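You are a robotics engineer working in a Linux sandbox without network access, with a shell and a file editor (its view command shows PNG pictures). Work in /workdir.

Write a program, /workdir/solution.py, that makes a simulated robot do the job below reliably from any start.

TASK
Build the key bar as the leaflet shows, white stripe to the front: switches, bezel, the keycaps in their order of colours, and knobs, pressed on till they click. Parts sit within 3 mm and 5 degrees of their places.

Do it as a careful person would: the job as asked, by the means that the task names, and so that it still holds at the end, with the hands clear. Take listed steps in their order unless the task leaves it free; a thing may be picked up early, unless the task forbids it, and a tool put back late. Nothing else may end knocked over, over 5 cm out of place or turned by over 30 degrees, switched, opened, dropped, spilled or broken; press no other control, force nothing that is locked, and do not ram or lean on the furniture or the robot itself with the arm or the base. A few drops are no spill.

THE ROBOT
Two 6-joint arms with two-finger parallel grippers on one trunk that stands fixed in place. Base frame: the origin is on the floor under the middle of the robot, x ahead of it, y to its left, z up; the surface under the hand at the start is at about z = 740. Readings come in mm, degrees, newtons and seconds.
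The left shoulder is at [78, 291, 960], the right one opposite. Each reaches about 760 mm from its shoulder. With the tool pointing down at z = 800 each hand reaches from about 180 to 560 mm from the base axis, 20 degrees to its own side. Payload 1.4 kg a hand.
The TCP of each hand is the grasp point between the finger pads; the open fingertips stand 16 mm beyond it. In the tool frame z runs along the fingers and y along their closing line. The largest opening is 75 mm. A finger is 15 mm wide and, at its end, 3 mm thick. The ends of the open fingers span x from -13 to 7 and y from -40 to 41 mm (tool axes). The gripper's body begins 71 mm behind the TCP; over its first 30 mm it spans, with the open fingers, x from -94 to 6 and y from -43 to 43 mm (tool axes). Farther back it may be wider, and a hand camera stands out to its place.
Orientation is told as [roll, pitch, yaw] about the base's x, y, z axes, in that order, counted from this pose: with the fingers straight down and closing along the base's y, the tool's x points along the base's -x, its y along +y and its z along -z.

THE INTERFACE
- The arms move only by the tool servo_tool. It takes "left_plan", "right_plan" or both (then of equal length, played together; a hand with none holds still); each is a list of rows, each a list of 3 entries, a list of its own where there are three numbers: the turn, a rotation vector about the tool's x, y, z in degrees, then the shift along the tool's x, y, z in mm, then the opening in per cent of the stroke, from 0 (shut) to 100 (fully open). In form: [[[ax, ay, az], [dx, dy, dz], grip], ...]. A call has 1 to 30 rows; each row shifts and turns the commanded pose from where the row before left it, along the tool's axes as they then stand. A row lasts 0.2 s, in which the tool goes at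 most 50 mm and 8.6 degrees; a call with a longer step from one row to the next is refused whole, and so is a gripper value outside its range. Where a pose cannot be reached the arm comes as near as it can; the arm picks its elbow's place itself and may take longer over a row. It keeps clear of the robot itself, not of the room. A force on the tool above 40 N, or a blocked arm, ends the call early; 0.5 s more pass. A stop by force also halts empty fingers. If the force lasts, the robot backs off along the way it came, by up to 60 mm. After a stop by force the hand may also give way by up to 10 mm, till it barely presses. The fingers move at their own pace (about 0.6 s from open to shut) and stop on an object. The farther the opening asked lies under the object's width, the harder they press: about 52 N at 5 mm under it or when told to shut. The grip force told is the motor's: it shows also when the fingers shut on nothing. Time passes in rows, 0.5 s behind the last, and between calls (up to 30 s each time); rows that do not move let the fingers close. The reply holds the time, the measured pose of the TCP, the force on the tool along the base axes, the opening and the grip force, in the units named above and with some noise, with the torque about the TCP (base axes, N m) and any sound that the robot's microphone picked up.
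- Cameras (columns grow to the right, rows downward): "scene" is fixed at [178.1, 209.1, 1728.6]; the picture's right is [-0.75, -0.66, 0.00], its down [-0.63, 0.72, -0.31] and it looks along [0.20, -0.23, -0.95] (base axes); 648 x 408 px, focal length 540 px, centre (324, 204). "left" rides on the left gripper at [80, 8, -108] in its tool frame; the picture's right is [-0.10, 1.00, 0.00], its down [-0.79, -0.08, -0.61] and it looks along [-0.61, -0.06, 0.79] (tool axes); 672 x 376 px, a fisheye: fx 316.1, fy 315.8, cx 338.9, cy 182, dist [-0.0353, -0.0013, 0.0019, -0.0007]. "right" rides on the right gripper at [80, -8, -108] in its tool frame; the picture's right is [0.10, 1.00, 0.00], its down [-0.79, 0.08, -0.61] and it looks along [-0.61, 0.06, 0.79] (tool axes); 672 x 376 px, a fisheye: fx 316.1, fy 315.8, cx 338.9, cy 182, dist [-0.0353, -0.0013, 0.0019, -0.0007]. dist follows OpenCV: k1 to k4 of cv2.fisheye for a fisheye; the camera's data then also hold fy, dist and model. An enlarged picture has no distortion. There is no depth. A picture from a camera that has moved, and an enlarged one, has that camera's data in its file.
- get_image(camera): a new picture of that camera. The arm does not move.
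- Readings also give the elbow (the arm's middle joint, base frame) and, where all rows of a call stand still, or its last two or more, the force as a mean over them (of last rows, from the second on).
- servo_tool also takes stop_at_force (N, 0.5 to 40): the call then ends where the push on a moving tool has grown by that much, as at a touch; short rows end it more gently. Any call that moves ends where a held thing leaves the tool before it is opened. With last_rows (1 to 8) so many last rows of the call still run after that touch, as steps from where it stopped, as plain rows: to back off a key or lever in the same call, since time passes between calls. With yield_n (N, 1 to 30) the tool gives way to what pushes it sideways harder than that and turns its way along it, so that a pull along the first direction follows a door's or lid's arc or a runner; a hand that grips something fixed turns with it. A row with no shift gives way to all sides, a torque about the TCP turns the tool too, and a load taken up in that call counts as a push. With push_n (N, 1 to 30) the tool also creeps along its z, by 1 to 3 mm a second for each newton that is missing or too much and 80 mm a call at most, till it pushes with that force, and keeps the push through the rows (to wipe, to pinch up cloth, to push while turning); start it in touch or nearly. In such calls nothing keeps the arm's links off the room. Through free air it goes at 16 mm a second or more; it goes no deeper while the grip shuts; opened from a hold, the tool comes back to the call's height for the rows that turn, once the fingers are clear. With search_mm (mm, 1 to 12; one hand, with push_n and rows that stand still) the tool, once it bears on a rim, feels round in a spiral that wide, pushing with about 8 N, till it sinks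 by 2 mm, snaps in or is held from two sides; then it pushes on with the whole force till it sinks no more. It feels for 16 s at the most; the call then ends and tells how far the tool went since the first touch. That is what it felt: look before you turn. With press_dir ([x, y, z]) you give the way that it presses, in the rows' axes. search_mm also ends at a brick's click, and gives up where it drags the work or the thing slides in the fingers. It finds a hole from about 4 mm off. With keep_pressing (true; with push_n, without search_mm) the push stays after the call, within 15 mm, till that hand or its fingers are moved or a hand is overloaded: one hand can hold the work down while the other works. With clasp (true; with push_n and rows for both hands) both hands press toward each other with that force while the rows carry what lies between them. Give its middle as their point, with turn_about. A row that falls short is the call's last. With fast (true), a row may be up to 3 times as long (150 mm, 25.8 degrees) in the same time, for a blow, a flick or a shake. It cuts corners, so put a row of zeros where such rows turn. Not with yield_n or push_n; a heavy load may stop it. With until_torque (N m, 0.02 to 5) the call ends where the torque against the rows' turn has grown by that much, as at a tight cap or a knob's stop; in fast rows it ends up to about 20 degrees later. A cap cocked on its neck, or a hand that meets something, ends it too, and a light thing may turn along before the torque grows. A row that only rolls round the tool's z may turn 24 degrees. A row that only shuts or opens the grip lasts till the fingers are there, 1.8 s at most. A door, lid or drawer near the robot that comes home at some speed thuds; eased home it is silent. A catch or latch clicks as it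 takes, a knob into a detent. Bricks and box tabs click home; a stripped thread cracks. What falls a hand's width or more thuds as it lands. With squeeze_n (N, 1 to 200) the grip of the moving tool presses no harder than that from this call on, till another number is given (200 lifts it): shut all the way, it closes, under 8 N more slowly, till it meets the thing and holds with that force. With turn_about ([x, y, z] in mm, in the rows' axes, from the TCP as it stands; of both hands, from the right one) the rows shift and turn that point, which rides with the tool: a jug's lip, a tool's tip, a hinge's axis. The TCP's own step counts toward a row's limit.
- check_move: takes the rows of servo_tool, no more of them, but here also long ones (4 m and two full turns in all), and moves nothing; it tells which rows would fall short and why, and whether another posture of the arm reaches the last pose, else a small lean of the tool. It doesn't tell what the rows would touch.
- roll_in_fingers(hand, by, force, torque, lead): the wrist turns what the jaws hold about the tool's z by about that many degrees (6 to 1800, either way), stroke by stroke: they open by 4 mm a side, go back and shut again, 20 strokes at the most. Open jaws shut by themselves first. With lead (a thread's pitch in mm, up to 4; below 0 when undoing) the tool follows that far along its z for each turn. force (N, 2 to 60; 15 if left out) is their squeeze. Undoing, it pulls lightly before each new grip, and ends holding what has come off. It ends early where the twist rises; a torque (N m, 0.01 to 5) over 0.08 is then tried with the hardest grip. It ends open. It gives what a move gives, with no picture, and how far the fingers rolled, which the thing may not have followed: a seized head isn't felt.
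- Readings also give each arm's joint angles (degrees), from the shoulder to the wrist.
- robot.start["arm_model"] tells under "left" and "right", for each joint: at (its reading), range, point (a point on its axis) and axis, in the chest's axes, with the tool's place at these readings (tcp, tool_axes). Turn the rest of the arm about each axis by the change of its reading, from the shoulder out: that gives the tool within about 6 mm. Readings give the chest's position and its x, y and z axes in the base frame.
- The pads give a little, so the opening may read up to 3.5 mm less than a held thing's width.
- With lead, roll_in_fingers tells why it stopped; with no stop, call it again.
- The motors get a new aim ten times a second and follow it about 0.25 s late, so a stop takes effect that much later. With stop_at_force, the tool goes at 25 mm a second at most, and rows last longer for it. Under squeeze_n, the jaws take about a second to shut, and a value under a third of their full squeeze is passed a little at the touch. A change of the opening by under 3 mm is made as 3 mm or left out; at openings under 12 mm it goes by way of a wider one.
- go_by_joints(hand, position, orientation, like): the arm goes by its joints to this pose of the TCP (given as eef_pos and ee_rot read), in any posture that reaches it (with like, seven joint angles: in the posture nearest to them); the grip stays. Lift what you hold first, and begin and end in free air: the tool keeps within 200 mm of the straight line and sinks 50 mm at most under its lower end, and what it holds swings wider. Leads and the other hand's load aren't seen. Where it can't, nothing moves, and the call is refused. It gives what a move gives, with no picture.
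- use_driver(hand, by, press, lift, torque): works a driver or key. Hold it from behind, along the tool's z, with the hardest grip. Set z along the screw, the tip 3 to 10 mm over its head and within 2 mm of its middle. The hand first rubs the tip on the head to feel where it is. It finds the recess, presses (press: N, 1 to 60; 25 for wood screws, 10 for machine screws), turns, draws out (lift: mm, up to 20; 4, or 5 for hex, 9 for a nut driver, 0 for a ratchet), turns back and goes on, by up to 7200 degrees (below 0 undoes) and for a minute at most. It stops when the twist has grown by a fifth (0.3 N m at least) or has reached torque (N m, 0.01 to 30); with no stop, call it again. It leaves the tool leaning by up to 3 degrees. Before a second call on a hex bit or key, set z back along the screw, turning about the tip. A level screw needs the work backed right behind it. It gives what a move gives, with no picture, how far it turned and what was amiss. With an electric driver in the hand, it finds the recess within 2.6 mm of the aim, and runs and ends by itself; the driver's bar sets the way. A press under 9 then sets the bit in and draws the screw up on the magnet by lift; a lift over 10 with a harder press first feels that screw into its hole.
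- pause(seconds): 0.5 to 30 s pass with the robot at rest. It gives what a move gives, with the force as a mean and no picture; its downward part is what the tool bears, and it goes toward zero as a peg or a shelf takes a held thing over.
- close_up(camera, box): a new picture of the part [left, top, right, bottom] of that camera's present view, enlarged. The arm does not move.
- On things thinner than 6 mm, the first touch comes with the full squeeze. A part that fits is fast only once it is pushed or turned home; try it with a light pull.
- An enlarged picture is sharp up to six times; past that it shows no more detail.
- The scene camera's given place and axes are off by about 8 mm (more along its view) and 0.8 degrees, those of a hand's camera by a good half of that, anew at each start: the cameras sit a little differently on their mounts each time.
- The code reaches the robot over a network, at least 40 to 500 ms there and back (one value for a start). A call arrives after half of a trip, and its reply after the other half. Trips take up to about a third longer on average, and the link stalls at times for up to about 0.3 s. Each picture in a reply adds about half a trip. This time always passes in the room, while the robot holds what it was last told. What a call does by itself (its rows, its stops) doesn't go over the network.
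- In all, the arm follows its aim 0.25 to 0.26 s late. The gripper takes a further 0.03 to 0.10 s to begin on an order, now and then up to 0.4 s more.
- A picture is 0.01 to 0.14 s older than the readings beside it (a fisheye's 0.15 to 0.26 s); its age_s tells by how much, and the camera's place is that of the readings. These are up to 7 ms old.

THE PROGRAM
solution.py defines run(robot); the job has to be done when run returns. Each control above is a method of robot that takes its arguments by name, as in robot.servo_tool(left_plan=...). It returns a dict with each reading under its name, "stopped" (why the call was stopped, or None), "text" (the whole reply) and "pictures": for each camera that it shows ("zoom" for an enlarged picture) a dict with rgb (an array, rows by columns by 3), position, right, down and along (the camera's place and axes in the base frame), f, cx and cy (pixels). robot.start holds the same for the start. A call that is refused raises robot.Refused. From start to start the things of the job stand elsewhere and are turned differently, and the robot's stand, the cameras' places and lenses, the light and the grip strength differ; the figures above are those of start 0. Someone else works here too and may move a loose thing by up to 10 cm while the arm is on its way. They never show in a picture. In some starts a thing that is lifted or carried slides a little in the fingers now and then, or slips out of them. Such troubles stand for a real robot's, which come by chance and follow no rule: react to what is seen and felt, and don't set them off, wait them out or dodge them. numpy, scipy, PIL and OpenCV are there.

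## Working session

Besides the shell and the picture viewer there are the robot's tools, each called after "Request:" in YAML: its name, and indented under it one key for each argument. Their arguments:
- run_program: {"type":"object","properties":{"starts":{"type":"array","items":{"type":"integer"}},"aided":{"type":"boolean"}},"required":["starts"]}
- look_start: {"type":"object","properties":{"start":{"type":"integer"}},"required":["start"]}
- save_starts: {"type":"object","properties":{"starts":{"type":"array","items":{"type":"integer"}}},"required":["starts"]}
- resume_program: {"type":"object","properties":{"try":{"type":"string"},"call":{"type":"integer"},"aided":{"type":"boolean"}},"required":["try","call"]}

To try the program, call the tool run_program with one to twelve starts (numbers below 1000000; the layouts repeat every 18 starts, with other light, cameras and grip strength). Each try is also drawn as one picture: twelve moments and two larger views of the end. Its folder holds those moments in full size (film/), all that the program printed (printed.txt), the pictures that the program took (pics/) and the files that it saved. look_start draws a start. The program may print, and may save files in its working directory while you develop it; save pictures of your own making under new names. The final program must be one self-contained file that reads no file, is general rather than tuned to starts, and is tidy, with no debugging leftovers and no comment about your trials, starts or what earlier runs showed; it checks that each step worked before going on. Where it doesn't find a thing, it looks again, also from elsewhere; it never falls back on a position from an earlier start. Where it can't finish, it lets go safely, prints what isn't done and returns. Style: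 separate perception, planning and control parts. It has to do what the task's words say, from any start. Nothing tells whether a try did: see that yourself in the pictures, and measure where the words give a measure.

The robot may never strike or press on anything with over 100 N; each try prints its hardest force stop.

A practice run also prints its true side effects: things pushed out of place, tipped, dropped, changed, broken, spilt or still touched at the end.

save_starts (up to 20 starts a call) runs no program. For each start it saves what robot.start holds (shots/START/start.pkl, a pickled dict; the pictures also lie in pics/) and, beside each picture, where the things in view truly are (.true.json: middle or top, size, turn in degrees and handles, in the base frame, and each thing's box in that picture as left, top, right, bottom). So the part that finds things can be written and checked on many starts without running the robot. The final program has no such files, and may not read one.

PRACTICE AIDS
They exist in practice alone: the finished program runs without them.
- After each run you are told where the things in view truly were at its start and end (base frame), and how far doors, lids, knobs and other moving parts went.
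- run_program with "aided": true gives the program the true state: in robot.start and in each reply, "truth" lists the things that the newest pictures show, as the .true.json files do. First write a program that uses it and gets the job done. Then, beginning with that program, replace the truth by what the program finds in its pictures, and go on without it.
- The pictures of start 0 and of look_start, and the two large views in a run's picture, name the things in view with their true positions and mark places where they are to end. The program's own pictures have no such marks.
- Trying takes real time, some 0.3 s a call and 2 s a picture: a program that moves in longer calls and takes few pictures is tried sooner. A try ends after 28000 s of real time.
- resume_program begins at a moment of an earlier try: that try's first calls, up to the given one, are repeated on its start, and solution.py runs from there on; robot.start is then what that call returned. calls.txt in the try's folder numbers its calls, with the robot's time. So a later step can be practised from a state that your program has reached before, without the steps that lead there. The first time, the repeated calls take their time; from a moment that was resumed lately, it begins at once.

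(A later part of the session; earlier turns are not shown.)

```bash
cd /workdir && cat src/a_geometry.py src/b_kit.py
```

```text
"""Builds the key bar: six switches, the bezel, six keycaps in their order of colours, and two knobs.

Perception finds the parts by their colour and fits their known edges to the hand cameras' pictures.
Planning chooses where the case is to lie, and for each part a hand, a grip and, if need be, a place
to set it down and take it anew. Control lands each part on its seat by sight and presses it home.
"""
from collections import defaultdict
from contextlib import suppress
from dataclasses import dataclass, field, replace

import cv2
import numpy as np
from scipy.optimize import least_squares
from scipy.spatial import ConvexHull
from scipy.spatial.transform import Rotation


class Setback(Exception):
    """A step did not work; it may be tried again."""


class Bump(Setback):
    """The arm was stopped by force."""


class Replan(Setback):
    """A thing lies otherwise than was planned for, but it is known where."""


# ======================================================================================
# Geometry (mm and degrees; a pose is a 4 x 4 matrix)
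# ======================================================================================

UP = np.array([0.0, 0.0, 1.0])
POINTING_DOWN = np.diag([-1.0, 1.0, -1.0, 1.0])


def norm(vector):
    return float(np.linalg.norm(vector))


def unit(vector):
    return np.asarray(vector, float) / max(norm(vector), 1e-12)


def wrapped(angle, period=360.0):
    return (angle + period / 2) % period - period / 2


def bearing(vector):
    return float(np.degrees(np.arctan2(vector[1], vector[0])))


def rotation(vector):
    """The rotation matrix of a rotation vector."""
    return cv2.Rodrigues(np.radians(np.asarray(vector, float)))[0]


def rotation_vector(matrix):
    return Rotation.from_matrix(matrix[..., :3, :3]).as_rotvec(degrees=True)


def from_axes(axes):
    """The rotation matrix nearest to these three axes."""
    return Rotation.from_matrix(np.array(axes, float).T).as_matrix()


def make_pose(position=(0, 0, 0), turned=(0, 0, 0)):
    """A pose from a position and a rotation vector or matrix."""
    pose = np.eye(4)
    pose[:3, :3] = turned if np.ndim(turned) == 2 else rotation(turned)
    pose[:3, 3] = position
    return pose


def shift(x=0.0, y=0.0, z=0.0):
    return make_pose((x, y, z))


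def turn(x=0.0, y=0.0, z=0.0):
    return make_pose(turned=(x, y, z))


def inverse(pose):
    return make_pose(-pose[:3, :3].T @ pose[:3, 3], pose[:3, :3].T)


def carry(pose, points):
    """Points of the pose's own frame, told in the outer frame."""
    return np.asarray(points, float) @ pose[:3, :3].T + pose[:3, 3]


def carry_each(poses, points):
    """The same for an array of poses: one row of points for each."""
    return points @ poses[:, :3, :3].transpose(0, 2, 1) + poses[:, None, :3, 3]


def own_step(first, second):
    """Shift and turn from the first pose to the second, in the first one's axes."""
    step = inverse(first) @ second
    return np.r_[step[:3, 3], rotation_vector(step)]


def outer_step(first, second):
    """Shift and turn from the first pose to the second, in the outer axes."""
    turned = second[..., :3, :3] @ np.swapaxes(first[..., :3, :3], -1, -2)
    return np.concatenate([second[..., :3, 3] - first[..., :3, 3], rotation_vector(turned)], -1)


def moved(pose, step):
    """The pose after a step in the outer axes."""
    return make_pose(pose[:3, 3] + step[:3], rotation(step[3:]) @ pose[:3, :3])


def heading(pose):
    return bearing(pose[:3, 0])


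def tilt_of(pose):
    return float(np.degrees(np.arccos(np.clip(pose[2, 2], -1, 1))))


def levelled(pose):
    return make_pose(pose[:3, 3], (0, 0, heading(pose)))


def rectangle(length, width, z, x=0.0):
    return np.array([(x + a * length / 2, b * width / 2, z) for a, b in ((-1, -1), (1, -1), (1, 1), (-1, 1))])


def circle(radius, z, x=0.0, count=20):
    angles = np.arange(count) * 2 * np.pi / count
    return np.c_[x + radius * np.cos(angles), radius * np.sin(angles), np.full(count, z)]


def rounded_square(width, radius, z):
    angles = np.radians([quarter + angle for quarter in (0, 90, 180, 270) for angle in (0.01, 30, 60, 89.99)])
    arcs = np.c_[np.cos(angles), np.sin(angles)]
    return np.c_[np.sign(arcs) * (width / 2 - radius) + radius * arcs, np.full(len(arcs), z)]


def lattice(*lines):
    """All points whose coordinates come from these lists."""
    return np.stack(np.meshgrid(*lines, indexing="ij"), -1).reshape(-1, len(lines)).astype(float)
# ======================================================================================
# The kit: the parts' shapes, grips and seats, and the gripper's shape
# ======================================================================================

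TABLE, HOLDER = 740.0, 752.6
BAR_LENGTH, BAR_WIDTH, CASE_HEIGHT = 204.0, 48.0, 20.0
PITCH = 19.05
SOCKETS = (np.arange(6) - 2.5) * PITCH
SHAFTS = (-80.0, 80.0)
STRIPE_TO_FRONT = -90.0
ANY_CHANGE = (0, 0, 0)
CAP_CUES = dict(red=(0.1, -1, -0.4), orange=(0, -0.7, -0.7), yellow=(-0.1, 0, -1),
                green=(0.1, 1, -0.3), blue=(0.1, -0.2, 1), white=(-0.35, 0.3, 1))


class Shape:
    """Edges to look for, each with a cue (the change of Lab colour from inside to outside),
    and convex solids that hide what lies behind them."""

    def __init__(self):
        self.lines, self.outlined, self.solids = [], [], []

    def add_line(self, points, cue, closed=True, facing=None):
        """A line of fixed edges; with facing, it shows only from that side."""
        points = np.asarray(points, float)
        starts, ends = (points, np.roll(points, -1, 0)) if closed else (points[:-1], points[1:])
        self.lines.append((starts, ends, unit(cue), facing))
        return self

    def add_body(self, vertices, cue=None, solid=True):
        """A convex body; with a cue, its outline against the background is looked for."""
        vertices = np.vstack(vertices)
        if cue is not None:
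            self.outlined.append((vertices, unit(cue)))
        if solid:
            self.solids.append((vertices, np.unique(ConvexHull(vertices).equations.round(3), axis=0)))
        return self

    def add_shape(self, other, pose):
        axes = pose[:3, :3]
        self.lines += [(carry(pose, starts), carry(pose, ends), cue, None if facing is None else axes @ facing)
                       for starts, ends, cue, facing in other.lines]
        self.outlined += [(carry(pose, vertices), cue) for vertices, cue in other.outlined]
        self.solids += [(carry(pose, vertices), planes @ inverse(pose)) for vertices, planes in other.solids]
        return self

    @property
    def corners(self):
        return np.vstack([vertices for vertices, _ in self.solids])

    @property
    def middle(self):
        return (self.corners.min(0) + self.corners.max(0)) / 2

    def edges_seen_from(self, eye):
        edges = [(starts, ends, cue) for starts, ends, cue, facing in self.lines
                 if facing is None or (eye - starts[0]) @ facing > 0]
        for vertices, cue in self.outlined:
            along = unit(vertices.mean(0) - eye)
            right = unit(np.cross(along, np.eye(3)[np.argmin(np.abs(along))]))
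            local = (vertices - eye) @ np.array([right, np.cross(along, right), along]).T
            flat = (1000 * local[:, :2] / np.maximum(local[:, 2:], 1.0)).astype(np.float32)
            outline = vertices[cv2.convexHull(flat, clockwise=True, returnPoints=False)[:, 0]]
            edges.append((outline, np.roll(outline, -1, 0), cue))
        return (np.vstack([starts for starts, _, _ in edges]), np.vstack([ends for _, ends, _ in edges]),
                np.vstack([np.tile(cue, (len(starts), 1)) for starts, _, cue in edges]))


def case_shape(covered):
    """Origin: the middle of the top; the stripe is on the side at -y. Covered by the bezel, its top does not show."""
    shape = Shape().add_body([rectangle(BAR_LENGTH, BAR_WIDTH, z) for z in (-CASE_HEIGHT, 0)])
    for x in SHAFTS:
        shape.add_body([circle(2.96, 0, x), circle(2.96, 16.2, x), circle(2.16, 17, x)], ANY_CHANGE)
    if not covered:
        shape.add_line(rectangle(BAR_LENGTH, BAR_WIDTH, 0), (0, 0, 1))
        for x in SOCKETS:
            shape.add_line(rectangle(14.33, 14.33, 0, x), (0.7, 0.6, -0.4))
    return shape


def bezel_shape():
    """Origin: the middle of the underside."""
    faces = (0, 5.3)
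    shape = Shape().add_body([rectangle(BAR_LENGTH, BAR_WIDTH, z) for z in faces], (0.3, -1, -0.2), solid=False)
    shape.add_line(rectangle(117.2, 20.5, 5.3), ANY_CHANGE)
    for x in SHAFTS:
        shape.add_line(circle(3.4, 6, x), (0.8, 0.3, 0.4))
    for side in (-1, 1):
        shape.add_body([rectangle(43.4, BAR_WIDTH, z, side * 80.3) for z in faces])
        shape.add_body([rectangle(BAR_LENGTH, 13.75, z) + (0, side * 17.125, 0) for z in faces])
    return shape


def switch_shape(sunk):
    """Origin: under the middle of the flange. Sunk in a tray or socket, its base does not show."""
    housing = ((14.55, 0.86, 1.7), (14.55, 0.86, 5.8), (14.15, 0.66, 6.28), (13.15, 0.26, 6.48))
    base = ((12.6, 0.8, -4.6), (13.8, 0.8, -3.6), (13.8, 0.8, 0.3))
    shape = Shape().add_body([rounded_square(*level) for level in housing], (-0.7, 0.4, 0.5) if sunk else ANY_CHANGE)
    shape.add_body([rectangle(15.55, 15.55, z) for z in (0.3, 1.7)], (1, 0, 0))
    shape.add_line(rectangle(6.45, 6.45, 6.58), (0.7, -0.5, -0.5), facing=UP)
    shape.add_body([rectangle(*arm, z) for arm in ((4, 1.2), (1.2, 4)) for z in (6.48, 10)])
    return shape if sunk else shape.add_body([rounded_square(*level) for level in base], (1, 0, 0))


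def cap_shape(cue):
    """Origin: the middle of the underside."""
    levels = ((18.12, 1.48, 0), (17.92, 1.48, 5.14), (17.15, 1.44, 9.25), (15.7, 1.41, 12.34), (14.16, 1.0, 13.21))
    return Shape().add_body([rounded_square(*level) for level in levels], cue)


def knob_shape():
    """Origin: the middle of the underside."""
    shape = Shape().add_body([circle(10.93, z, count=40) for z in (0, 15.9)], (1, 0, 0.3))
    return shape.add_line(circle(10.4, 16.4, count=40), (-1, 0, 0), facing=UP)


def gripper_shape(width):
    """In the tool's frame, with the fingers that far apart."""
    outline = [(-36.1, 0, -20), (-4, 0, 16), (7, 0, 16), (7, 2.4, 16.25), (7, 3, 15), (7, 7.65, -11), (7, 15.6, -30)]
    waist = [(7, 0, -11), (7, 7.65, -11), (-28, 0, -11), (-28, 7.65, -11)]
    tip = [(-4, 0, 16), (7, 0, 16), (7, 3, 16), (-4, 3, 16)]
    root = [(7, 0, -56), (7, 27, -56), (-85, 0, -45), (-85, 27, -56)]
    shape = Shape().add_body([rectangle(105, 150, z, -45) for z in (-56, -140)])
    for side in (-1, 1):
        edge, lower, upper = ((np.array(points) + (0, width / 2, 0)) * (1, side, 1)
                              for points in (outline, tip + waist, waist + root))
        shape.add_line(edge[::-side], (1, 0, 0), closed=False).add_body([lower]).add_body([upper])
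    return shape


def gripper_points(width):
    """Points on those parts of the fingers, the body and the camera that could touch something first."""
    depths = np.array([16, 12, 8, 3, -3, -11, -20, -30])
    backs, thicknesses = -4 - (16 - depths) * 0.89, np.interp(-depths, (-16, 11, 30), (3, 7.65, 15.6))
    finger = np.vstack([lattice(np.linspace(back, 7, 3), (width / 2, width / 2 + thickness), [depth])
                        for depth, back, thickness in zip(depths, backs, thicknesses)])
    body = lattice((-94, -75, -55), np.linspace(-45, 45, 7), [-65])
    camera = carry(shift(80, 0, -108) @ turn(y=-37.6), lattice((-12, 12), (-22, -8, 8, 22), (-24, 0)))
    return np.vstack([finger, finger * (1, -1, 1), body, camera])


@dataclass
class Hold:
    """A pair of faces to grip: where along x, at which turns about z, how wide, and between which heights.
    A final hold also serves to put the part in its place. The fingers open wider by the play."""
    x: float
    turns: tuple
    width: float
    heights: tuple
    final: bool = True
    play: float = 13.0
    cost: float = 0.0


@dataclass(eq=False)
class Kind:
    """A kind of part.

    It looks the same after each period of a turn about z, and can also lie tipped by the given angles.
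    Over its seat it comes to rest at the height `perch` if it misses, is safely in below `entry` and within
    `snug` of the bar's midline, and waits to be pressed home at `proud`.
    """
    name: str
    shape: Shape
    period: float
    holds: list
    tipped: tuple = ()
    perch: float = 0.0
    entry: float = 0.0
    proud: float = 0.0
    snug: float = 2.2
    sunk: Shape = None

    @property
    def long(self):
        return self.period == 180

    @property
    def round(self):
        return self.period < 90

    @property
    def askew(self):
        """Turns that cover the ways in which it can lie propped on something."""
        if self.long:
            return [turn(x=roll) for roll in (-30, -15, 15, 30)] + [turn(y=pitch) for pitch in (-7, 7)]
        spins = [0] if self.round else (-30, 0, 30)
        return [turn(y=tip) @ turn(z=spin) for tip in range(25, 170, 23) for spin in spins]

    def shape_on(self, support):
        return self.sunk if self.sunk and support > TABLE + 1 else self.shape


QUARTERS = (0, 90, 180, 270)
CASE = Kind("case", case_shape(False), 180,
            [Hold(x, (0, 180), BAR_WIDTH, (-14, 0), x == 0, cost=abs(x) / 50) for x in (0, -25, 25)]
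            + [Hold(x, (90, 270), 6, (3, 16), False, cost=0.5) for x in SHAFTS])
BEZEL = Kind("bezel", bezel_shape(), 180,
             [Hold(0, (0, 180), BAR_WIDTH, (1.5, 6))]
             + [Hold(x, (90, 270), 43.4, (0.8, 6), False, cost=0.5) for x in (-80.3, 80.3)],
             perch=17, entry=15, proud=1.2)
SWITCH = Kind("switch", switch_shape(False), 90, [Hold(0, QUARTERS, 14.55, (2.8, 6.5))], (78, 97, 143),
              perch=5, entry=3.6, proud=1.3, sunk=switch_shape(True))
KNOB = Kind("knob", knob_shape(), 15, [Hold(0, tuple(range(0, 360, 15)), 21.8, (5, 15))], (90, 180),
            perch=10.3, entry=8.5, proud=1.5)
CAPS = {colour: Kind(f"{colour} keycap", cap_shape(cue), 90, [Hold(0, QUARTERS, 18, (2.5, 8))], (95, 180),
                     perch=3.9, entry=2.6, proud=1.3, snug=0.6) for colour, cue in CAP_CUES.items()}


@dataclass(eq=False)
class Seat:
    """The place of one part, in the case's frame."""
    kind: Kind
    pose: np.ndarray


# The leaflet's steps; with the stripe to the front, the keycaps run from left to right.
SEATS = ([Seat(SWITCH, shift(x)) for x in SOCKETS] + [Seat(BEZEL, shift())]
         + [Seat(cap, shift(x, 0, 6.6)) for cap, x in zip(CAPS.values(), SOCKETS)]
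         + [Seat(KNOB, shift(x, 0, 6.7)) for x in SHAFTS])


def bar_shape(seats):
    """The case with parts on these seats; a switch under its keycap does not show."""
    shape = case_shape(any(seat.kind is BEZEL for seat in seats))
    capped = [seat.pose[0, 3] for seat in seats if seat.kind in CAPS.values()]
    for seat in seats:
        if not (seat.kind is SWITCH and seat.pose[0, 3] in capped):
            shape.add_shape(seat.kind.sunk or seat.kind.shape, seat.pose)
    return shape
```

```bash
cd /workdir && cat src/c_vision.py src/d_topview.py
```

```text
# ======================================================================================
# Perception: pictures, and fitting a shape's edges to them
# ======================================================================================

class Picture:
    """One picture with its camera; `pose` is the camera's place in the base frame."""

    def __init__(self, data, pose=None):
        self.rgb = data["rgb"]
        self.focal = np.array([data["f"], data.get("fy", data["f"])], float)
        self.centre = np.array([data["cx"], data["cy"]], float)
        self.distortion = data.get("dist")
        axes = from_axes([data["right"], data["down"], data["along"]])
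        self.pose = make_pose(data["position"], axes) if pose is None else pose
        self.size = np.array(self.rgb.shape[1::-1])
        self._colours = {}

    @property
    def eye(self):
        return self.pose[:3, 3]

    def colours(self, blur=0.6):
        """The picture in Lab, smoothed and brought to a standard brightness."""
        blur = round(2 ** (round(2 * np.log2(max(blur, 0.6))) / 2), 2)
        if blur not in self._colours:
            gain = np.clip(190 / np.percentile(self.rgb[::4, ::4].max(2), 85), 0.9, 1.8)
            scaled = np.minimum(self.rgb * np.float32(gain / 255), 1)
            self._colours[blur] = cv2.GaussianBlur(cv2.cvtColor(scaled, cv2.COLOR_RGB2Lab), (0, 0), blur)
        return self._colours[blur]

    def _bend(self, angle):
        k = self.distortion
        return angle * (1 + k[0] * angle ** 2 + k[1] * angle ** 4 + k[2] * angle ** 6 + k[3] * angle ** 8)

    def project(self, points):
        local = (np.asarray(points, float) - self.eye) @ self.pose[:3, :3]
        if self.distortion is None:
            return local[..., :2] / np.maximum(local[..., 2:], 1.0) * self.focal + self.centre
        radius = np.maximum(np.hypot(local[..., 0], local[..., 1]), 1e-9)
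        bent = self._bend(np.minimum(np.arctan2(radius, local[..., 2]), 1.6))
        return local[..., :2] * (bent / radius)[..., None] * self.focal + self.centre

    def scale_at(self, point):
        """Pixels per millimetre at that point."""
        offset = np.asarray(point) - self.eye
        depth = offset @ self.pose[:3, 2] if self.distortion is None else norm(offset)
        return self.focal[0] / max(depth, 30.0)

    def contains(self, pixels, margin=3):
        inside = ((pixels > margin) & (pixels < self.size - margin)).all(-1)
        if self.distortion is not None:
            inside &= np.linalg.norm(pixels - self.centre, axis=-1) < 315 - margin
        return inside


def sample(image, pixels):
    """Bilinear values at a two-dimensional array of pixel positions."""
    grid = (pixels - 0.5).astype(np.float32)
    return cv2.remap(image, grid[..., 0], grid[..., 1], cv2.INTER_LINEAR, borderMode=cv2.BORDER_REPLICATE)


def hidden_by(planes, eye, points, margin):
    """Which points a convex solid, grown by the margin, hides from the eye."""
    start = planes[:, :3] @ eye + planes[:, 3] - margin
    rate = (points - eye) @ planes[:, :3].T
    cross = -start / np.where(np.abs(rate) < 1e-9, 1e-9, rate)
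    enter = np.where(rate < 0, cross, -np.inf).max(1)
    leave = np.where(rate >= 0, cross, np.inf).min(1)
    return (enter < leave) & (enter < 1) & (leave > 0)


def unhidden(eye, points, blockers):
    """Which points (base frame) none of the blockers, pairs of shape and pose, hides from the eye."""
    free = np.ones(len(points), bool)
    for shape, pose in blockers:
        back = inverse(pose)
        for _, planes in shape.solids:
            free &= ~hidden_by(planes, carry(back, eye), carry(back, points), 0.4)
    return free


@dataclass
class EdgePoints:
    points: np.ndarray
    tangents: np.ndarray
    cues: np.ndarray

    def __len__(self):
        return len(self.points)

    def in_picture(self, picture, pose):
        """Pixel positions and outward normals."""
        pixels = picture.project(carry(pose, self.points))
        along = picture.project(carry(pose, self.points + 0.01 * self.tangents)) - pixels
        along /= np.linalg.norm(along, axis=1, keepdims=True) + 1e-12
        return pixels, np.c_[-along[:, 1], along[:, 0]]


def visible_edges(picture, shape, pose, blockers=(), most=700):
    """Evenly spaced points on those edges of the shape that the picture should show."""
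    eye = carry(inverse(pose), picture.eye)
    starts, ends, cues = shape.edges_seen_from(eye)
    first, last = picture.project(carry(pose, starts)), picture.project(carry(pose, ends))
    marks = np.r_[0, np.cumsum(np.minimum(np.linalg.norm(last - first, axis=1), 900))]
    spacing = max(1.5, marks[-1] / most)
    spots = np.arange(spacing / 2, marks[-1], spacing)
    index = np.searchsorted(marks, spots) - 1
    spans = (ends - starts)[index]
    points = starts[index] + spans * ((spots - marks[index]) / np.diff(marks)[index])[:, None]
    placed = carry(pose, points)
    keep = picture.contains(picture.project(placed)) & unhidden(picture.eye, placed, blockers)
    for _, planes in shape.solids:
        keep &= ~hidden_by(planes, eye, points, -0.25)
    tangents = spans / np.linalg.norm(spans, axis=1, keepdims=True)
    return EdgePoints(points[keep], tangents[keep], cues[index][keep])


def response(change, cues):
    """How strongly a change of colour agrees with the cue; a cue of zero takes any change."""
    return np.where(cues.any(-1), (change * cues).sum(-1), 0.7 * np.linalg.norm(change, axis=-1))


def find_edges(picture, pixels, normals, cues, reach):
    """The offset along each normal to the best edge within reach (pixels), and its strength."""
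    step = max(0.5, reach / 10)
    image = picture.colours(step)
    offsets = np.arange(-np.ceil(reach / step) - 3, np.ceil(reach / step) + 4) * step
    line = pixels[:, None] + offsets[None, :, None] * normals[:, None]
    aside = np.c_[normals[:, 1], -normals[:, 0]][:, None] * 2 * step
    profile = (sample(image, line - aside) + sample(image, line) + sample(image, line + aside)) / 3
    strength = response(profile[:, 4:] - profile[:, :-4], cues[:, None])
    before, here, after = strength[:, :-2], strength[:, 1:-1], strength[:, 2:]
    offsets = offsets[3:-3]
    merit = np.sqrt(np.maximum(here, 0)) * np.exp(-0.5 * (offsets / reach) ** 2)
    merit *= (here >= before) & (here >= after)
    best = (np.arange(len(pixels)), merit.argmax(1))
    curve = np.minimum(before[best] - 2 * here[best] + after[best], -1e-6)
    fine = np.clip(0.5 * (before[best] - after[best]) / curve, -0.5, 0.5)
    return offsets[best[1]] + fine * step, np.where(merit[best] > 0, here[best], 0)


@dataclass
class Fit:
    """A fitted pose, the share of the expected edges that were found, their length in mm,
    and the information matrix of a step in the base axes."""
    pose: np.ndarray
    support: float = 0.0
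    length: float = 0.0
    information: np.ndarray = None

    @property
    def merit(self):
        """The length found, less a share of the length missed."""
        return self.length * (1.3 - 0.3 / max(self.support, 0.01))


def better(fit, rival, margin):
    """The rival if its merit is higher by that factor, else the fit."""
    return rival if rival.merit > max(fit.merit * margin, fit.merit) else fit


def prior_of(shifts, turns, axes=np.eye(3)):
    """The information matrix of a guess that may be this far off along and about the axes."""
    both = np.kron(np.eye(2), axes[:3, :3])
    return both @ np.diag(1 / np.r_[shifts, turns] ** 2) @ both.T


WEAKEST_EDGE = 1.5


def fit_shape(picture, shape, guess, prior, blockers=(), reach=2.0, start=None):
    """Moves the shape till its edges lie on the picture's, which are first sought within reach (mm)."""
    pose = guess if start is None else start
    scale = picture.scale_at(pose[:3, 3])
    ranges = [max(reach * scale, 3.0)]
    while ranges[-1] > 3.0:
        ranges.append(max(ranges[-1] * 0.6, 3.0))
    for pixels_off in ranges + [3.0]:
        edges = visible_edges(picture, shape, pose, blockers)
        if len(edges) < 12:
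            return Fit(pose)
        pixels, normals = edges.in_picture(picture, pose)
        offsets, strength = find_edges(picture, pixels, normals, edges.cues, pixels_off)
        found = pixels + offsets[:, None] * normals
        trust = np.clip(strength / WEAKEST_EDGE - 1, 0, 1) * 12 / len(edges) / (pixels_off / 10) ** 2
        for width in (0.6, 0.4, 0.25, 0.2):
            points = carry(pose, edges.points)
            errors = ((picture.project(points + 0.01 * np.eye(4, 3)[:, None]) - found) * normals).sum(2)
            error, gradient = errors[3], (errors[:3] - errors[3]).T / 0.01
            slopes = np.c_[gradient, np.radians(np.cross(points - pose[:3, 3], gradient))].T
            weighted = slopes * (trust / (1 + (error / (width * pixels_off)) ** 2))
            information = weighted @ slopes.T + prior
            pose = moved(pose, -np.linalg.solve(information, weighted @ error + prior @ outer_step(guess, pose)))
    agrees = (np.abs(error) < max(1.0, 0.2 * scale)) & (strength > WEAKEST_EDGE)
    gaps = np.linalg.norm(np.diff(edges.points, axis=0), axis=1)
    return Fit(pose, float(agrees.mean()), float(agrees.sum() * np.median(gaps)), information)


def promising_starts(picture, shape, guesses, blockers, radius, count):
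    """The best few pairs of a guess and a level shift of it, and the step between the shifts tried."""
    scale = picture.scale_at(guesses[0][:3, 3])
    step = max(radius / 7, 1.5 / scale)
    line = np.arange(-np.round(radius / step), np.round(radius / step) + 1) * step
    shifts = lattice(line, line, [0])
    image = picture.colours(0.5 * step * scale)
    ranked = []
    for guess in guesses:
        edges = visible_edges(picture, shape, guess, blockers, most=220)
        if len(edges) < 8:
            continue
        across = edges.in_picture(picture, guess)[1] * max(0.7 * step * scale, 1.0)
        pixels = picture.project(carry(guess, edges.points)[None] + shifts[:, None])
        change = sample(image, pixels + across) - sample(image, pixels - across)
        strength = np.maximum(response(change, edges.cues[None]), 0.25 * np.linalg.norm(change, axis=-1))
        scores = (np.tanh(strength / 8) * picture.contains(pixels)).mean(1)
        ranked += [(scores[i], guess, shift(*shifts[i]) @ guess) for i in np.argsort(-scores)[:25]]
    chosen = []
    for _, guess, start in sorted(ranked, key=lambda entry: -entry[0]):
        steps = [outer_step(start, other) for _, other in chosen]
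        if all(norm(apart[:3]) > 2.5 * step or norm(apart[3:]) > 16 for apart in steps):
            chosen.append((guess, start))
        if len(chosen) == count:
            break
    return chosen, step


def search_shape(picture, shape, guesses, prior, blockers=(), radius=8.0, count=3):
    """Fits the shape from the most promising poses round the guesses and keeps the best fit."""
    starts, step = promising_starts(picture, shape, guesses, blockers, radius, count)
    fits = [fit_shape(picture, shape, guess, prior, blockers, max(1.0, 1.5 * step), start) for guess, start in starts]
    return max(fits, key=lambda fit: fit.merit, default=Fit(guesses[0]))


def swivelled(pose, angles):
    """The pose turned about the vertical by each of the angles."""
    return [moved(pose, np.array([0, 0, 0, 0, 0, angle])) for angle in angles]
# ======================================================================================
# Perception: telling things by their colour in a view from above
# ======================================================================================

CELL = 1.5
GRID = np.dstack(np.meshgrid(np.arange(170, 880, CELL), np.arange(-640, 640, CELL), [TABLE + 6], indexing="ij"))

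# Each hue as log(red / green) and log(blue / green), counted from the mat's own.
HUES = dict(mat=(0, 0), red=(0.9, 0.07), orange=(0.47, -0.6), yellow=(0.08, -0.9), green=(-0.66, -0.37),
            blue=(-0.45, 0.66), brown=(0.3, -0.1), pink=(0.3, 0.25), grey=(-0.08, 0.14),
            mint=(-0.45, 0.02), teal=(-0.7, 0.25))


def tints(rgb):
    """log(red / green), log(blue / green) and log brightness."""
    logs = np.log(rgb.astype(np.float32) + 8)
    return np.stack([logs[..., 0] - logs[..., 1], logs[..., 2] - logs[..., 1], logs.mean(-1)], -1)


def mat_tint(values):
    """The usual tint among those values that could be the tan mat's."""
    tan = (np.abs(values[:, 0] - 0.1) < 0.13) & (np.abs(values[:, 1] + 0.2) < 0.14) & (values[:, 2] > 4.3)
    return np.median(values[tan] if tan.sum() > 50 else values, axis=0)


def distances_to(mask):
    return np.minimum(cv2.distanceTransform((~mask).astype(np.uint8), cv2.DIST_L2, 5), 1000) * CELL


def grown(mask, distance):
    return distances_to(mask) <= distance


def smoothed(mask, gaps, specks):
    """The mask with its narrow gaps filled and its thin specks taken away."""
    return grown(~grown(~grown(mask, gaps / 2), gaps / 2 + specks / 2), specks / 2)


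def cells_of(points):
    """The grid's row and column for each point."""
    index = np.round((np.asarray(points)[..., :2] - GRID[0, 0, :2]) / CELL).astype(int)
    return tuple(np.moveaxis(np.clip(index, 0, np.array(GRID.shape[:2]) - 1), -1, 0))


def footprint(*groups):
    """The cells under the convex outline of each group of points."""
    mask = np.zeros(GRID.shape[:2], np.uint8)
    for points in groups:
        cv2.fillConvexPoly(mask, cv2.convexHull(np.stack(cells_of(points)[::-1], -1).astype(np.int32)), 1)
    return mask > 0


def regions(mask, smallest, largest=np.inf):
    """The mask's connected parts of such an area, each as a mask."""
    _, labels, boxes, _ = cv2.connectedComponentsWithStats(mask.astype(np.uint8))
    areas = boxes[1:, 4] * CELL ** 2
    return [labels == 1 + index for index in np.flatnonzero((areas > smallest) & (areas < largest))]


def rectangle_round(mask):
    """The centre, the sides and the angle of the smallest rectangle round the mask's cells."""
    return cv2.minAreaRect(GRID[mask][:, :2].astype(np.float32))


def outward_of(mask):
    """The cells that lie beside the mask's or farther from the robot's midline."""
    mask = cv2.dilate(mask.astype(np.uint8), np.ones((121, 9), np.uint8)) > 0
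    right, left = np.split(mask, [cells_of((0, 0))[1]], axis=1)
    return np.hstack([np.maximum.accumulate(right[:, ::-1], 1)[:, ::-1], np.maximum.accumulate(left, 1)])


@dataclass
class Patch:
    """A patch of colour: the rectangle round it with its -y side to the front, the height of what it
    lies on, and what it could be."""
    pose: np.ndarray
    size: np.ndarray
    support: float
    kinds: list


class TopView:
    """A picture laid flat on the table, with a mask for each hue."""

    def __init__(self, picture, blockers):
        pixels = picture.project(GRID)
        coarse = GRID[::4, ::4]
        free = unhidden(picture.eye, coarse.reshape(-1, 3), blockers).reshape(coarse.shape[:2])
        hidden = np.kron(~free, np.ones((4, 4), bool))[:GRID.shape[0], :GRID.shape[1]]
        slant = np.linalg.norm(GRID - picture.eye, axis=2) / (picture.eye[2] - TABLE)
        self.seen, self.steep = picture.contains(pixels) & (slant < 2.1) & ~grown(hidden, 12), slant < 1.55
        values = tints(sample(picture.rgb, pixels))
        self.tints = values - mat_tint(values[self.seen])
        nearest = np.argmin([np.hypot(*(self.tints[..., :2] - hue).transpose(2, 0, 1)) for hue in HUES.values()], 0)
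        self.masks = {name: (nearest == index) & self.seen for index, name in enumerate(HUES)}
        brightness = self.tints[..., 2]
        self.masks["dark"] = self.mask("grey", "mat") & (brightness < -0.9)
        self.masks["white"] = self.masks["grey"] & (brightness > -0.12)
        self.masks["mat"] &= ~self.masks["dark"]
        self.masks["grey"] &= ~self.mask("dark", "white")
        self.foreign = outward_of(smoothed(smoothed(self.mask("mint", "teal"), 0, 16), 90, 40))
        sheets = regions(smoothed(smoothed(self.masks["white"], 6, 18), 80, 40), 3000)
        self.paper = footprint(*(GRID[sheet] for sheet in sheets if min(rectangle_round(sheet)[1]) > 64))

    def mask(self, *names):
        return np.any([self.masks[name] for name in names], axis=0)

    def patches(self, mask, smallest, largest, kinds):
        """The mask's patches of such an area, but none on the leaflet or on a neighbouring mat."""
        elsewhere, found = self.foreign | grown(self.paper, 15) | (np.abs(GRID[..., 0] - 520) > 290), []
        for inside in regions(mask, smallest, largest):
            centre, size, angle = rectangle_round(inside)
            along = STRIPE_TO_FRONT + wrapped(angle + 90 * (size[1] > size[0]) - STRIPE_TO_FRONT, 180)
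            pose = make_pose((*centre, TABLE + 6), (0, 0, along))
            pink = max(self.masks["pink"][cells_of(carry(pose, circle(radius, 0)))].mean() for radius in (8, 16))
            if elsewhere[inside].mean() < 0.3:
                found.append(Patch(pose, np.sort(size)[::-1], HOLDER if pink > 0.35 else TABLE, kinds))
        return found

    def bars(self, mask, kind):
        """The mask's patches that have about the size of a long part."""
        patches = self.patches(smoothed(smoothed(mask, 3, 5), 26, 28), 6000, 26000, [kind])
        return [patch for patch in patches if 185 < patch.size[0] < 290 and patch.size[1] < 130]

    def candidates(self, covered, thorough):
        """Patches that could be parts; `covered` tells whether the bezel lies on the case, whose top may shine."""
        case = self.mask("brown", "grey", "dark", *CAPS) if covered else self.masks["grey"]
        shine = smoothed(self.masks["white"], 0, 8) & ~grown(self.paper, 15)
        found = self.bars(case, CASE) or self.bars(case | shine, CASE)
        found += [] if covered else self.bars(self.masks["brown"], BEZEL)
        pale = self.mask("white", "dark") | self.masks["grey"] & grown(self.masks["white"], 6)
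        pale &= thorough | ~footprint(*(carry(patch.pose, rectangle(*patch.size + 6, 0)) for patch in found))
        for colour in set(CAPS) - {"white"}:
            found += self.patches(smoothed(self.masks[colour], 3, 7), 120, 1200, [CAPS[colour]])
        near_white = grown(smoothed(self.masks["white"], 0, 3), 14) & self.steep
        return found + [patch for patch in self.patches(smoothed(pale, 8, 8), 110, 1500, [SWITCH, KNOB, CAPS["white"]])
                        if patch.size[0] < 60 and (thorough or near_white[cells_of(patch.pose[:3, 3])])]

    def front_edge(self):
        """How clearly the table's bright front edge shows, and how far ahead it lies for each column."""
        light = cv2.GaussianBlur(self.tints[..., 2], (0, 0), 1.0)
        drop = np.where(self.seen & np.roll(self.seen, 5, 0), np.clip(light - np.roll(light, 5, 0), -0.1, 0.2), 0)
        columns = np.flatnonzero(np.abs(GRID[0, :, 1]) < 400)[::3]
        rows = np.flatnonzero((GRID[:, 0, 0] > 200) & (GRID[:, 0, 0] < 460))
        slopes = np.tan(np.radians(np.arange(-6, 6.1, 0.5)))
        lifts = np.round(slopes[:, None] * GRID[0, columns, 1] / CELL).astype(int)
        scores = drop[np.maximum(rows[None, :, None] + lifts[:, None], 0), columns].mean(2)
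        slope, row = np.unravel_index(scores.argmax(), scores.shape)
        return float(scores.max()), GRID[rows[row], 0, 0] + slopes[slope] * GRID[0, :, 1]
```

```bash
cd /workdir && cat src/e_things.py
```

```text
# ======================================================================================
# Perception: recognising things, and measuring them from near
# ======================================================================================

@dataclass(eq=False)
class Thing:
    """A part that lies loose, or the case with what has been fitted to it."""
    kind: Kind
    shape: Shape
    pose: np.ndarray
    support: float

    @property
    def upright(self):
        return self.kind.long or tilt_of(self.pose) < 25

    @property
    def propped(self):
        return self.kind.long and tilt_of(self.pose) > 7

    @property
    def middle(self):
        return carry(self.pose, self.shape.middle)

    @property
    def corners(self):
        return carry(self.pose, self.shape.corners)

    @property
    def bottom(self):
        return self.corners[:, 2].min()

    @property
    def frame(self):
        """The frame for its grips: level with the thing's own y, at its origin or, if it is tipped,
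        under its middle. A propped thing's leans with it."""
        position = self.pose[:3, 3] if self.upright else (*self.middle[:2], self.bottom)
        return self.pose if self.propped else make_pose(position, (0, 0, bearing(self.pose[:3, 1]) - 90))

    def resting_pose(self, eye):
        """The pose in which it looks the same from the eye and rests on its support."""
        pose = levelled(self.pose) if self.upright and not self.propped else self.pose
        return settled(self.shape, pose, eye, self.support)

    @property
    def holds(self):
        """A thing that does not lie level is gripped wherever the fingers get at it, to be set down anew."""
        if self.propped:
            return [replace(hold, heights=(np.interp(share, (0, 1), hold.heights), hold.heights[1]), final=False,
                            play=play, cost=hold.cost + 2 * share + 20 / play)
                    for hold in self.kind.holds for share in (0, 0.35) for play in (12, 21)]
        if self.upright:
            return self.kind.holds
        top, width, length = np.ptp(self.corners[:, 2]), self.kind.holds[0].width, np.ptp(self.shape.corners[:, 2])
        bands = [(2.5, 13), (top - 7.5, top)]
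        across = [Hold(0, (0, 180), width, band, False, cost=index) for index, band in enumerate(bands)]
        endwise = [Hold(0, (90, 270), length, band, False, cost=2 + index) for index, band in enumerate(bands)]
        return across[:1 if self.kind.round else 2] + endwise * (abs(tilt_of(self.pose) - 90) < 20)


def settled(shape, pose, eye, support):
    """The pose slid along the line of sight till the shape rests at the support's height."""
    ray = carry(pose, shape.middle) - eye
    gap = carry(pose, shape.corners)[:, 2].min() - support
    return shift(*(-ray * gap / ray[2])) @ pose


def spun_level(kind, pose):
    """Of the poses in which a tipped thing looks the same, the one whose y lies most level."""
    spins = [pose @ turn(z=angle) for angle in range(0, 360, 1 if kind.round else kind.period)]
    return pose if kind.long or not 20 < tilt_of(pose) < 170 else min(spins, key=lambda spun: spun[2, 0])


def convincing(fit, kind):
    return fit.support > 0.55 and fit.length > (200 if kind.long else 25)


def try_as(picture, patch, thing, leans, blockers):
    """Fits the thing to the patch, upright or in any of these leans; a long one's height is in doubt, too."""
    shape, kind = thing.shape, thing.kind
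    yaws = (-5, 0, 5) if kind.long else range(0, 360 if leans else kind.period, 20 if len(leans) > 3 else 15)
    heights = thing.support + np.array((-28, -14, 0, 14, 28) if kind.long else [0])
    guesses = [settled(shape, patch.pose @ turn(z=yaw) @ lean @ shift(*-shape.middle), picture.eye, height)
               for lean in leans or [turn()] for yaw in yaws for height in heights]
    prior = prior_of((20, 20, 10), (8, 8, 10) if leans else (3, 3, 10))
    count = 3 + 3 * kind.long + min(len(leans), 4)
    fit = search_shape(picture, shape, guesses, prior, blockers, 21 if kind.long else 9, count)
    for reach in (4, 1) if kind.long else (1,):
        if fit.support > 0.4:
            fit = better(fit_shape(picture, shape, fit.pose, prior, blockers, reach), fit, 1.05)
    return fit


def recognise(picture, patch, shape_of_bar, blockers, disturbed):
    """The thing that explains the patch best, with its fit. Upright things are tried first, then tipped
    ones, and if things may have been disturbed, those that lie askew; these have to fit clearly better."""
    trials = ([(kind, [], False) for kind in patch.kinds]
              + [(kind, [turn(y=tip) for tip in kind.tipped], False) for kind in patch.kinds if kind.tipped]
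              + [(kind, kind.askew, True) for kind in patch.kinds if disturbed])
    thing, best = None, Fit(patch.pose)
    for kind, leans, askew in trials:
        if best.support > (0.7 if leans and tilt_of(best.pose) < 7 else 0.78 if askew else 0.85):
            break
        support = TABLE if kind is CASE else patch.support
        shape = shape_of_bar if kind is CASE else kind.shape if leans else kind.shape_on(support)
        fit = try_as(picture, patch, Thing(kind, shape, patch.pose, support), leans, blockers)
        if convincing(fit, kind) and fit.merit > best.merit * (1.15 if askew else 1) and fit.support > 0.62 * askew:
            fit.pose = spun_level(kind, fit.pose)
            thing, best = Thing(kind, shape, fit.pose, support), fit
    log("   seen", patch.pose[:2, 3], patch.support, patch.kinds[0].name, "->", thing and thing.kind.name, round(best.support, 2), round(best.length), round(tilt_of(best.pose)))  #DEV
    shot("seen", picture, [(thing.shape, best.pose)] if thing else [(Shape().add_line(rectangle(*patch.size, 0), UP), patch.pose)], blockers, best.support < 0.7, patch=patch)  #DEV
    return thing and (thing, best)


def stripe_evidence(picture, case, blockers):
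    """Up to 1 if the stripe is where this pose of the case has it, down to -1 if it is on the other side."""
    eye = carry(inverse(case), picture.eye)
    side = np.sign(eye[1])
    points = carry(case, lattice((-10.2, -3.5), [side * BAR_WIDTH / 2], np.arange(-45, 46, 3))[:, ::-1])
    pixels = picture.project(points)
    shown = (picture.contains(pixels) & unhidden(picture.eye, points, blockers)).reshape(2, -1).all(0)
    if abs(eye[1]) - BAR_WIDTH / 2 < 0.27 * norm(eye) or shown.mean() < 0.5:
        return 0.0
    stripe, above = sample(picture.colours(), pixels.reshape(2, -1, 2))[:, shown, 0]
    log("   stripe", side, round((abs(eye[1]) - 24) / norm(eye), 2), np.median(stripe), np.median(above))  #DEV
    return float(-side * np.clip((np.median(stripe / np.maximum(above, 1)) - 1.12) / 0.14, -1, 1))


def find_again(picture, thing, blockers, radius):
    """Fits a thing that should lie within that radius of where it was last seen.
    The bar looks much the same a key farther on; that is believed only if it fits clearly better."""
    kind = thing.kind
    turning = radius >= 5 and not (kind.round and thing.upright)
    guesses = swivelled(thing.pose, np.array([-1, 0, 1] if turning else [0]) * (radius / 4 if kind.long else 10))
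    lean = 0.7 if thing.upright and not thing.propped else 4
    fit = Fit(thing.pose)
    for lifts, height, count in (([0], 1.2, 3), ((-4, 0, 4), 6, 9)):
        if fit.support < 0.7:
            lifted = [shift(z=lift) @ guess for guess in guesses for lift in lifts]
            prior = prior_of((radius, radius, height), (lean, lean, 1 + radius / 2))
            prior += kind.round * prior_of((np.inf,) * 3, (np.inf, np.inf, 0.05), thing.pose)
            fit = better(fit, search_shape(picture, thing.shape, lifted, prior, blockers, radius, count), 1.1)
    if kind is CASE and radius >= 5:
        rivals = [search_shape(picture, thing.shape, [fit.pose @ shift(PITCH * keys)], prior, blockers, 3, 1)
                  for keys in (-2, -1, 1, 2)]
        log("   rivals", np.array([rival.merit / max(fit.merit, 1) for rival in rivals]))  #DEV
        fit = better(fit, max(rivals, key=lambda rival: rival.merit), 1.3)
    return fit


def follow_bar(picture, shape, pose, blockers):
    """Fits the bar in a near picture, taken a small move after the last."""
    fit = fit_shape(picture, shape, pose, prior_of((1.2, 1.2, 0.6), (0.4, 0.4, 0.7)), blockers, 2.5)
    if fit.support < 0.75:
        prior = prior_of((4, 3, 1.2), (0.5, 0.5, 1))
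        fit = better(fit, search_shape(picture, shape, [pose], prior, blockers, 7, 5), 1.1)
    return fit


def squared(shape, held):
    """The pose of a held shape once the fingers have turned its nearest axis into their closing line."""
    axis = max(held[:3, :3].T, key=lambda axis: abs(axis[1]))
    across = np.cross(axis * np.sign(axis[1]), (0, 1, 0))
    middle = carry(held, shape.middle)
    return make_pose(middle, unit(across) * np.degrees(np.arcsin(norm(across)))) @ shift(*-middle) @ held


@dataclass
class Miss:
    """How far a part is from its place on the bar: level in all, across the bar, and above."""
    aside: float
    across: float
    height: float


def miss_of(kind, place, pose):
    """The miss of a part at this pose in the bar's frame; of a long one, at its worse end."""
    points = lattice(SHAFTS if kind.long else [0], [0], [0])
    misses = carry(pose, points) - carry(place, points)
    return Miss(np.linalg.norm(misses[:, :2], axis=1).max(), np.abs(misses[:, 1]).max(), misses[:, 2].max())


def height_on_seat(picture, seat, rest, case, blockers):
    """How high over the seat its part lies, or None if it is not there; `rest` is the bar's shape without it."""
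    shape = seat.kind.sunk or seat.kind.shape
    base = fit_shape(picture, rest, case, prior_of((2, 2, 1), (0.7, 0.7, 1)), blockers + [(shape, case @ seat.pose)], 2.5)
    case = base.pose if base.support > 0.5 else case
    place = case @ seat.pose
    fit = fit_shape(picture, shape, place, prior_of((0.5, 0.5, 2), (1, 1, 2)), blockers + [(rest, case)])
    miss = miss_of(seat.kind, seat.pose, inverse(case) @ fit.pose)
    across_sight = norm(np.cross((fit.pose - place)[:3, 3], unit(place[:3, 3] - picture.eye)))
    log("   inspect", seat.kind.name, outer_step(seat.pose, inverse(case) @ fit.pose), round(fit.support, 2), round(fit.length), "bar", round(base.support, 2))  #DEV
    shot("inspect", picture, [(shape, fit.pose), (rest, base.pose)], blockers)  #DEV
    return miss.height if fit.support > 0.5 and (miss.aside < 2 or across_sight < 2 and not seat.kind.long) else None


def find_in_hand(picture, shape, tool, held, blockers):
    """Fits a held part; tells also whether it has slid away from where it was held."""
    steady = fit_shape(picture, shape, tool @ held, prior_of((0.25, 0.25, 0.25), (0.7, 0.7, 1.5), tool), blockers, 1.0)
    if steady.support > 0.8:
        return steady, False
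    guesses = [tool @ shift(z=slide) @ held for slide in range(-4, 9, 2)]
    slid = search_shape(picture, shape, guesses, prior_of((1, 0.3, 1.5), (0.7, 3, 1.5), tool), blockers, 2.5, 5)
    return (slid, True) if slid.merit > 1.3 * steady.merit + 3 else (steady, False)


# ======================================================================================
# Perception: the scene as a whole
# ======================================================================================

@dataclass(eq=False)
class Sighting:
    """A thing as one view shows it; `seen` is its pose in the tool's frame."""
    thing: Thing
    fit: Fit
    seen: np.ndarray
    stripe: float
    picture: Picture

    @property
    def rank(self):
        return self.fit.support ** 3 * self.picture.scale_at(self.thing.middle)

    def doubt(self, long, small):
        """The covariance of an error along the line of sight, as that share of the distance."""
        along = (self.thing.middle - self.picture.eye) * (long if self.thing.kind.long else small)
        return np.outer(along, along)

    def bottom_by(self, sightings):
        """The height of the thing's lowest corner, by where the lines of sight to it cross."""
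        thing = self.thing
        same = [other for other in sightings
                if other.thing.kind is thing.kind and norm(other.thing.middle - thing.middle) < 25]
        weights = [np.linalg.inv(4 * np.eye(3) + other.doubt(0.005, 0.03)) for other in same]
        middle = np.linalg.solve(sum(weights), sum(weight @ other.thing.middle for weight, other in zip(weights, same)))
        return thing.bottom + middle[2] - thing.middle[2]


@dataclass(eq=False)
class View:
    """A hand camera's whole picture with the things recognised in it."""
    hand: object
    read_joints: np.ndarray
    picture: Picture
    gripper: Shape
    sightings: list = field(default_factory=list)

    def top_view(self):
        """Places the picture and its things by the hand's present calibration."""
        tool = self.hand.arm.forward(self.read_joints + self.hand.offsets)
        self.picture.pose = tool @ self.hand.mount
        for sighting in self.sightings:
            sighting.thing.pose = tool @ sighting.seen
        return TopView(self.picture, [(self.gripper, tool)])


class Scene:
    """The case (`bar`), the loose parts, the heights of all else, and the mat's free ground.

    `stripe` tells how sure it is that the case's stripe is where its pose has it.
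    """

    def __init__(self, views, seats):
        """The seats are those that hold their parts."""
        masks, edges = False, []
        for view in views:
            top = view.top_view()
            masks |= np.array([top.seen, top.masks["mat"], top.masks["pink"], top.paper, top.foreign])
            edges.append(top.front_edge())
        seen, mat, pink, paper, foreign = masks
        holders = footprint(*(GRID[part] for part in regions(smoothed(smoothed(pink & ~mat, 0, 6), 34, 20), 1000)))
        sightings = sorted((sighting for view in views for sighting in view.sightings), key=lambda found: -found.rank)
        for sighting, bottom in [(sighting, sighting.bottom_by(sightings)) for sighting in sightings]:
            log("   bottom", sighting.thing.kind.name, sighting.thing.middle, round(sighting.thing.bottom, 1), round(bottom, 1))  #DEV
            self.put_down(sighting.thing, sighting.picture.eye, bottom, holders)
        self.bar, self.stripe = self.turned_by_stripe([found for found in sightings if found.thing.kind is CASE])
        self.loose = []
        for sighting in sightings:
            if self.is_new(sighting, seats) and not (foreign | paper)[cells_of(sighting.thing.middle)]:
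                self.loose.append(sighting.thing)
        self.fixtures = self.fixture_heights(seen & ~mat, holders, paper)
        self.ground = smoothed(seen, 30, 0) & ~grown(foreign, 10) & (GRID[..., 0] > self.front_edge(edges) + 5)

    @staticmethod
    def put_down(thing, eye, bottom, holders):
        """Moves a sighted thing along the line of sight onto the table, a holder, or whatever else it lies on."""
        kind = thing.kind
        if thing.upright and not kind.long:
            inside = [holders[cells_of(carry(settled(kind.shape, thing.pose, eye, height), kind.shape.middle))]
                      for height in (TABLE, HOLDER)]
            level, doubt = HOLDER if any(inside) else TABLE, 15
        else:
            on_holder = kind is BEZEL and not thing.propped and bottom > (TABLE + HOLDER) / 2
            level, doubt = HOLDER if on_holder else TABLE, 9 if kind.long else 5
        thing.support = level if bottom < level + doubt else bottom
        if thing.upright and not kind.long:
            thing.shape = kind.shape_on(thing.support)
        thing.pose = thing.resting_pose(eye)

    @staticmethod
    def turned_by_stripe(sightings):
        """The best sighting of the case, turned as the stripe tells, and how clearly it does."""
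        if not sightings:
            return None, 0.0
        bar = sightings[0].thing
        along = bar.pose[:3, 0]
        evidence = sum(sighting.stripe * np.sign(sighting.thing.pose[:3, 0] @ along) for sighting in sightings)
        bar.pose = bar.pose @ turn(z=180 * (evidence < 0))
        return bar, abs(evidence)

    def is_new(self, sighting, seats):
        """Whether this is a loose part that has not been listed yet. Over the bar, a part has to lie
        on top of it, and is not loose if it stands on a seat."""
        thing, bar, eye = sighting.thing, self.bar, sighting.picture.eye
        wanted = any(seat.kind is thing.kind for seat in SEATS if seat not in seats)
        listed = any(other.kind is thing.kind not in (SWITCH, KNOB) or norm(other.middle[:2] - thing.middle[:2]) < 15
                     for other in self.loose)
        if listed or not wanted:
            return False
        if bar is None or bar.propped:
            return True
        if thing.support < bar.pose[2, 3] - 6 and unhidden(eye, thing.middle[None], [(bar.shape, bar.pose)])[0]:
            return True
        ray = unit(thing.middle - eye)
        beside = [norm(np.cross(carry(bar.pose @ seat.pose, seat.kind.shape.middle) - eye, ray)) for seat in seats]
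        seated = min(beside, default=np.inf) < (8 if thing.upright or sighting.fit.support < 0.75 else 0)
        return thing.bottom > bar.pose[2, 3] - 6 and sighting.fit.support > 0.7 and not seated

    def fixture_heights(self, not_mat, holders, paper):
        """The heights of the holders with their low borders, of the leaflet, and of what is not known."""
        things = footprint(*(thing.corners for thing in self.things))
        high = ~grown(~holders, 8) | footprint(
            *(thing.corners for thing in self.loose if thing.kind is BEZEL and thing.support == HOLDER))
        unknown = smoothed(not_mat & ~grown(things | holders, 20), 0, 10)
        paper = paper & ~things
        return np.select([paper, unknown, high, holders],
                         [TABLE + 15 + 2 * distances_to(~paper), TABLE + 18, HOLDER - 0.6, TABLE + 4],
                         TABLE).astype(np.float32)

    @property
    def things(self):
        return self.loose + ([self.bar] if self.bar else [])

    def front_edge(self, edges):
        """Where the table begins; if that does not show clearly, at the nearest of the things."""
        clearness, edge = max(edges, key=lambda found: found[0])
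        middles = np.array([thing.middle for thing in self.things] + [GRID[-1, 0]])
        log("   edge", round(clearness, 2), np.mean(edge))  #DEV
        if clearness < 0.05 or (middles[:, 0] < edge[cells_of(middles)[1]] - 10).any():
            return middles[:, 0].min() - 10
        return edge

    def note_seat(self, seat, height=None):
        """Notes that no part lies loose on the seat or, with a height, that its part does, that high over it."""
        place, shape = self.bar.pose @ seat.pose, seat.kind.sunk or seat.kind.shape
        self.loose = [thing for thing in self.loose if thing.kind is not seat.kind
                      or norm((thing.middle - carry(place, shape.middle))[:2]) > 12]
        if height is not None:
            pose = shift(z=max(height, 0)) @ place
            self.loose.append(Thing(seat.kind, shape, pose, carry(pose, shape.corners)[:, 2].min()))

    def avoid(self, points):
        """Notes that something unknown lies under these points."""
        self.fixtures = np.maximum(self.fixtures, footprint(points) * np.float32(TABLE + 18))

    def heights(self, without=()):
        """The height at each cell, with these things left out."""
        heights = self.fixtures.copy()
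        for thing in set(self.things) - set(without):
            for vertices, _ in thing.shape.solids:
                corners = carry(thing.pose, vertices)
                heights = np.maximum(heights, footprint(corners) * np.float32(corners[:, 2].max()))
        return heights

    def room_on_mat(self, without, edge_bonus):
        """How far each cell is from the nearest obstacle; the mat's edge may be that much nearer."""
        room = np.minimum(distances_to(self.heights(without) > TABLE + 1), distances_to(~self.ground) + edge_bonus)
        return room * self.ground
```

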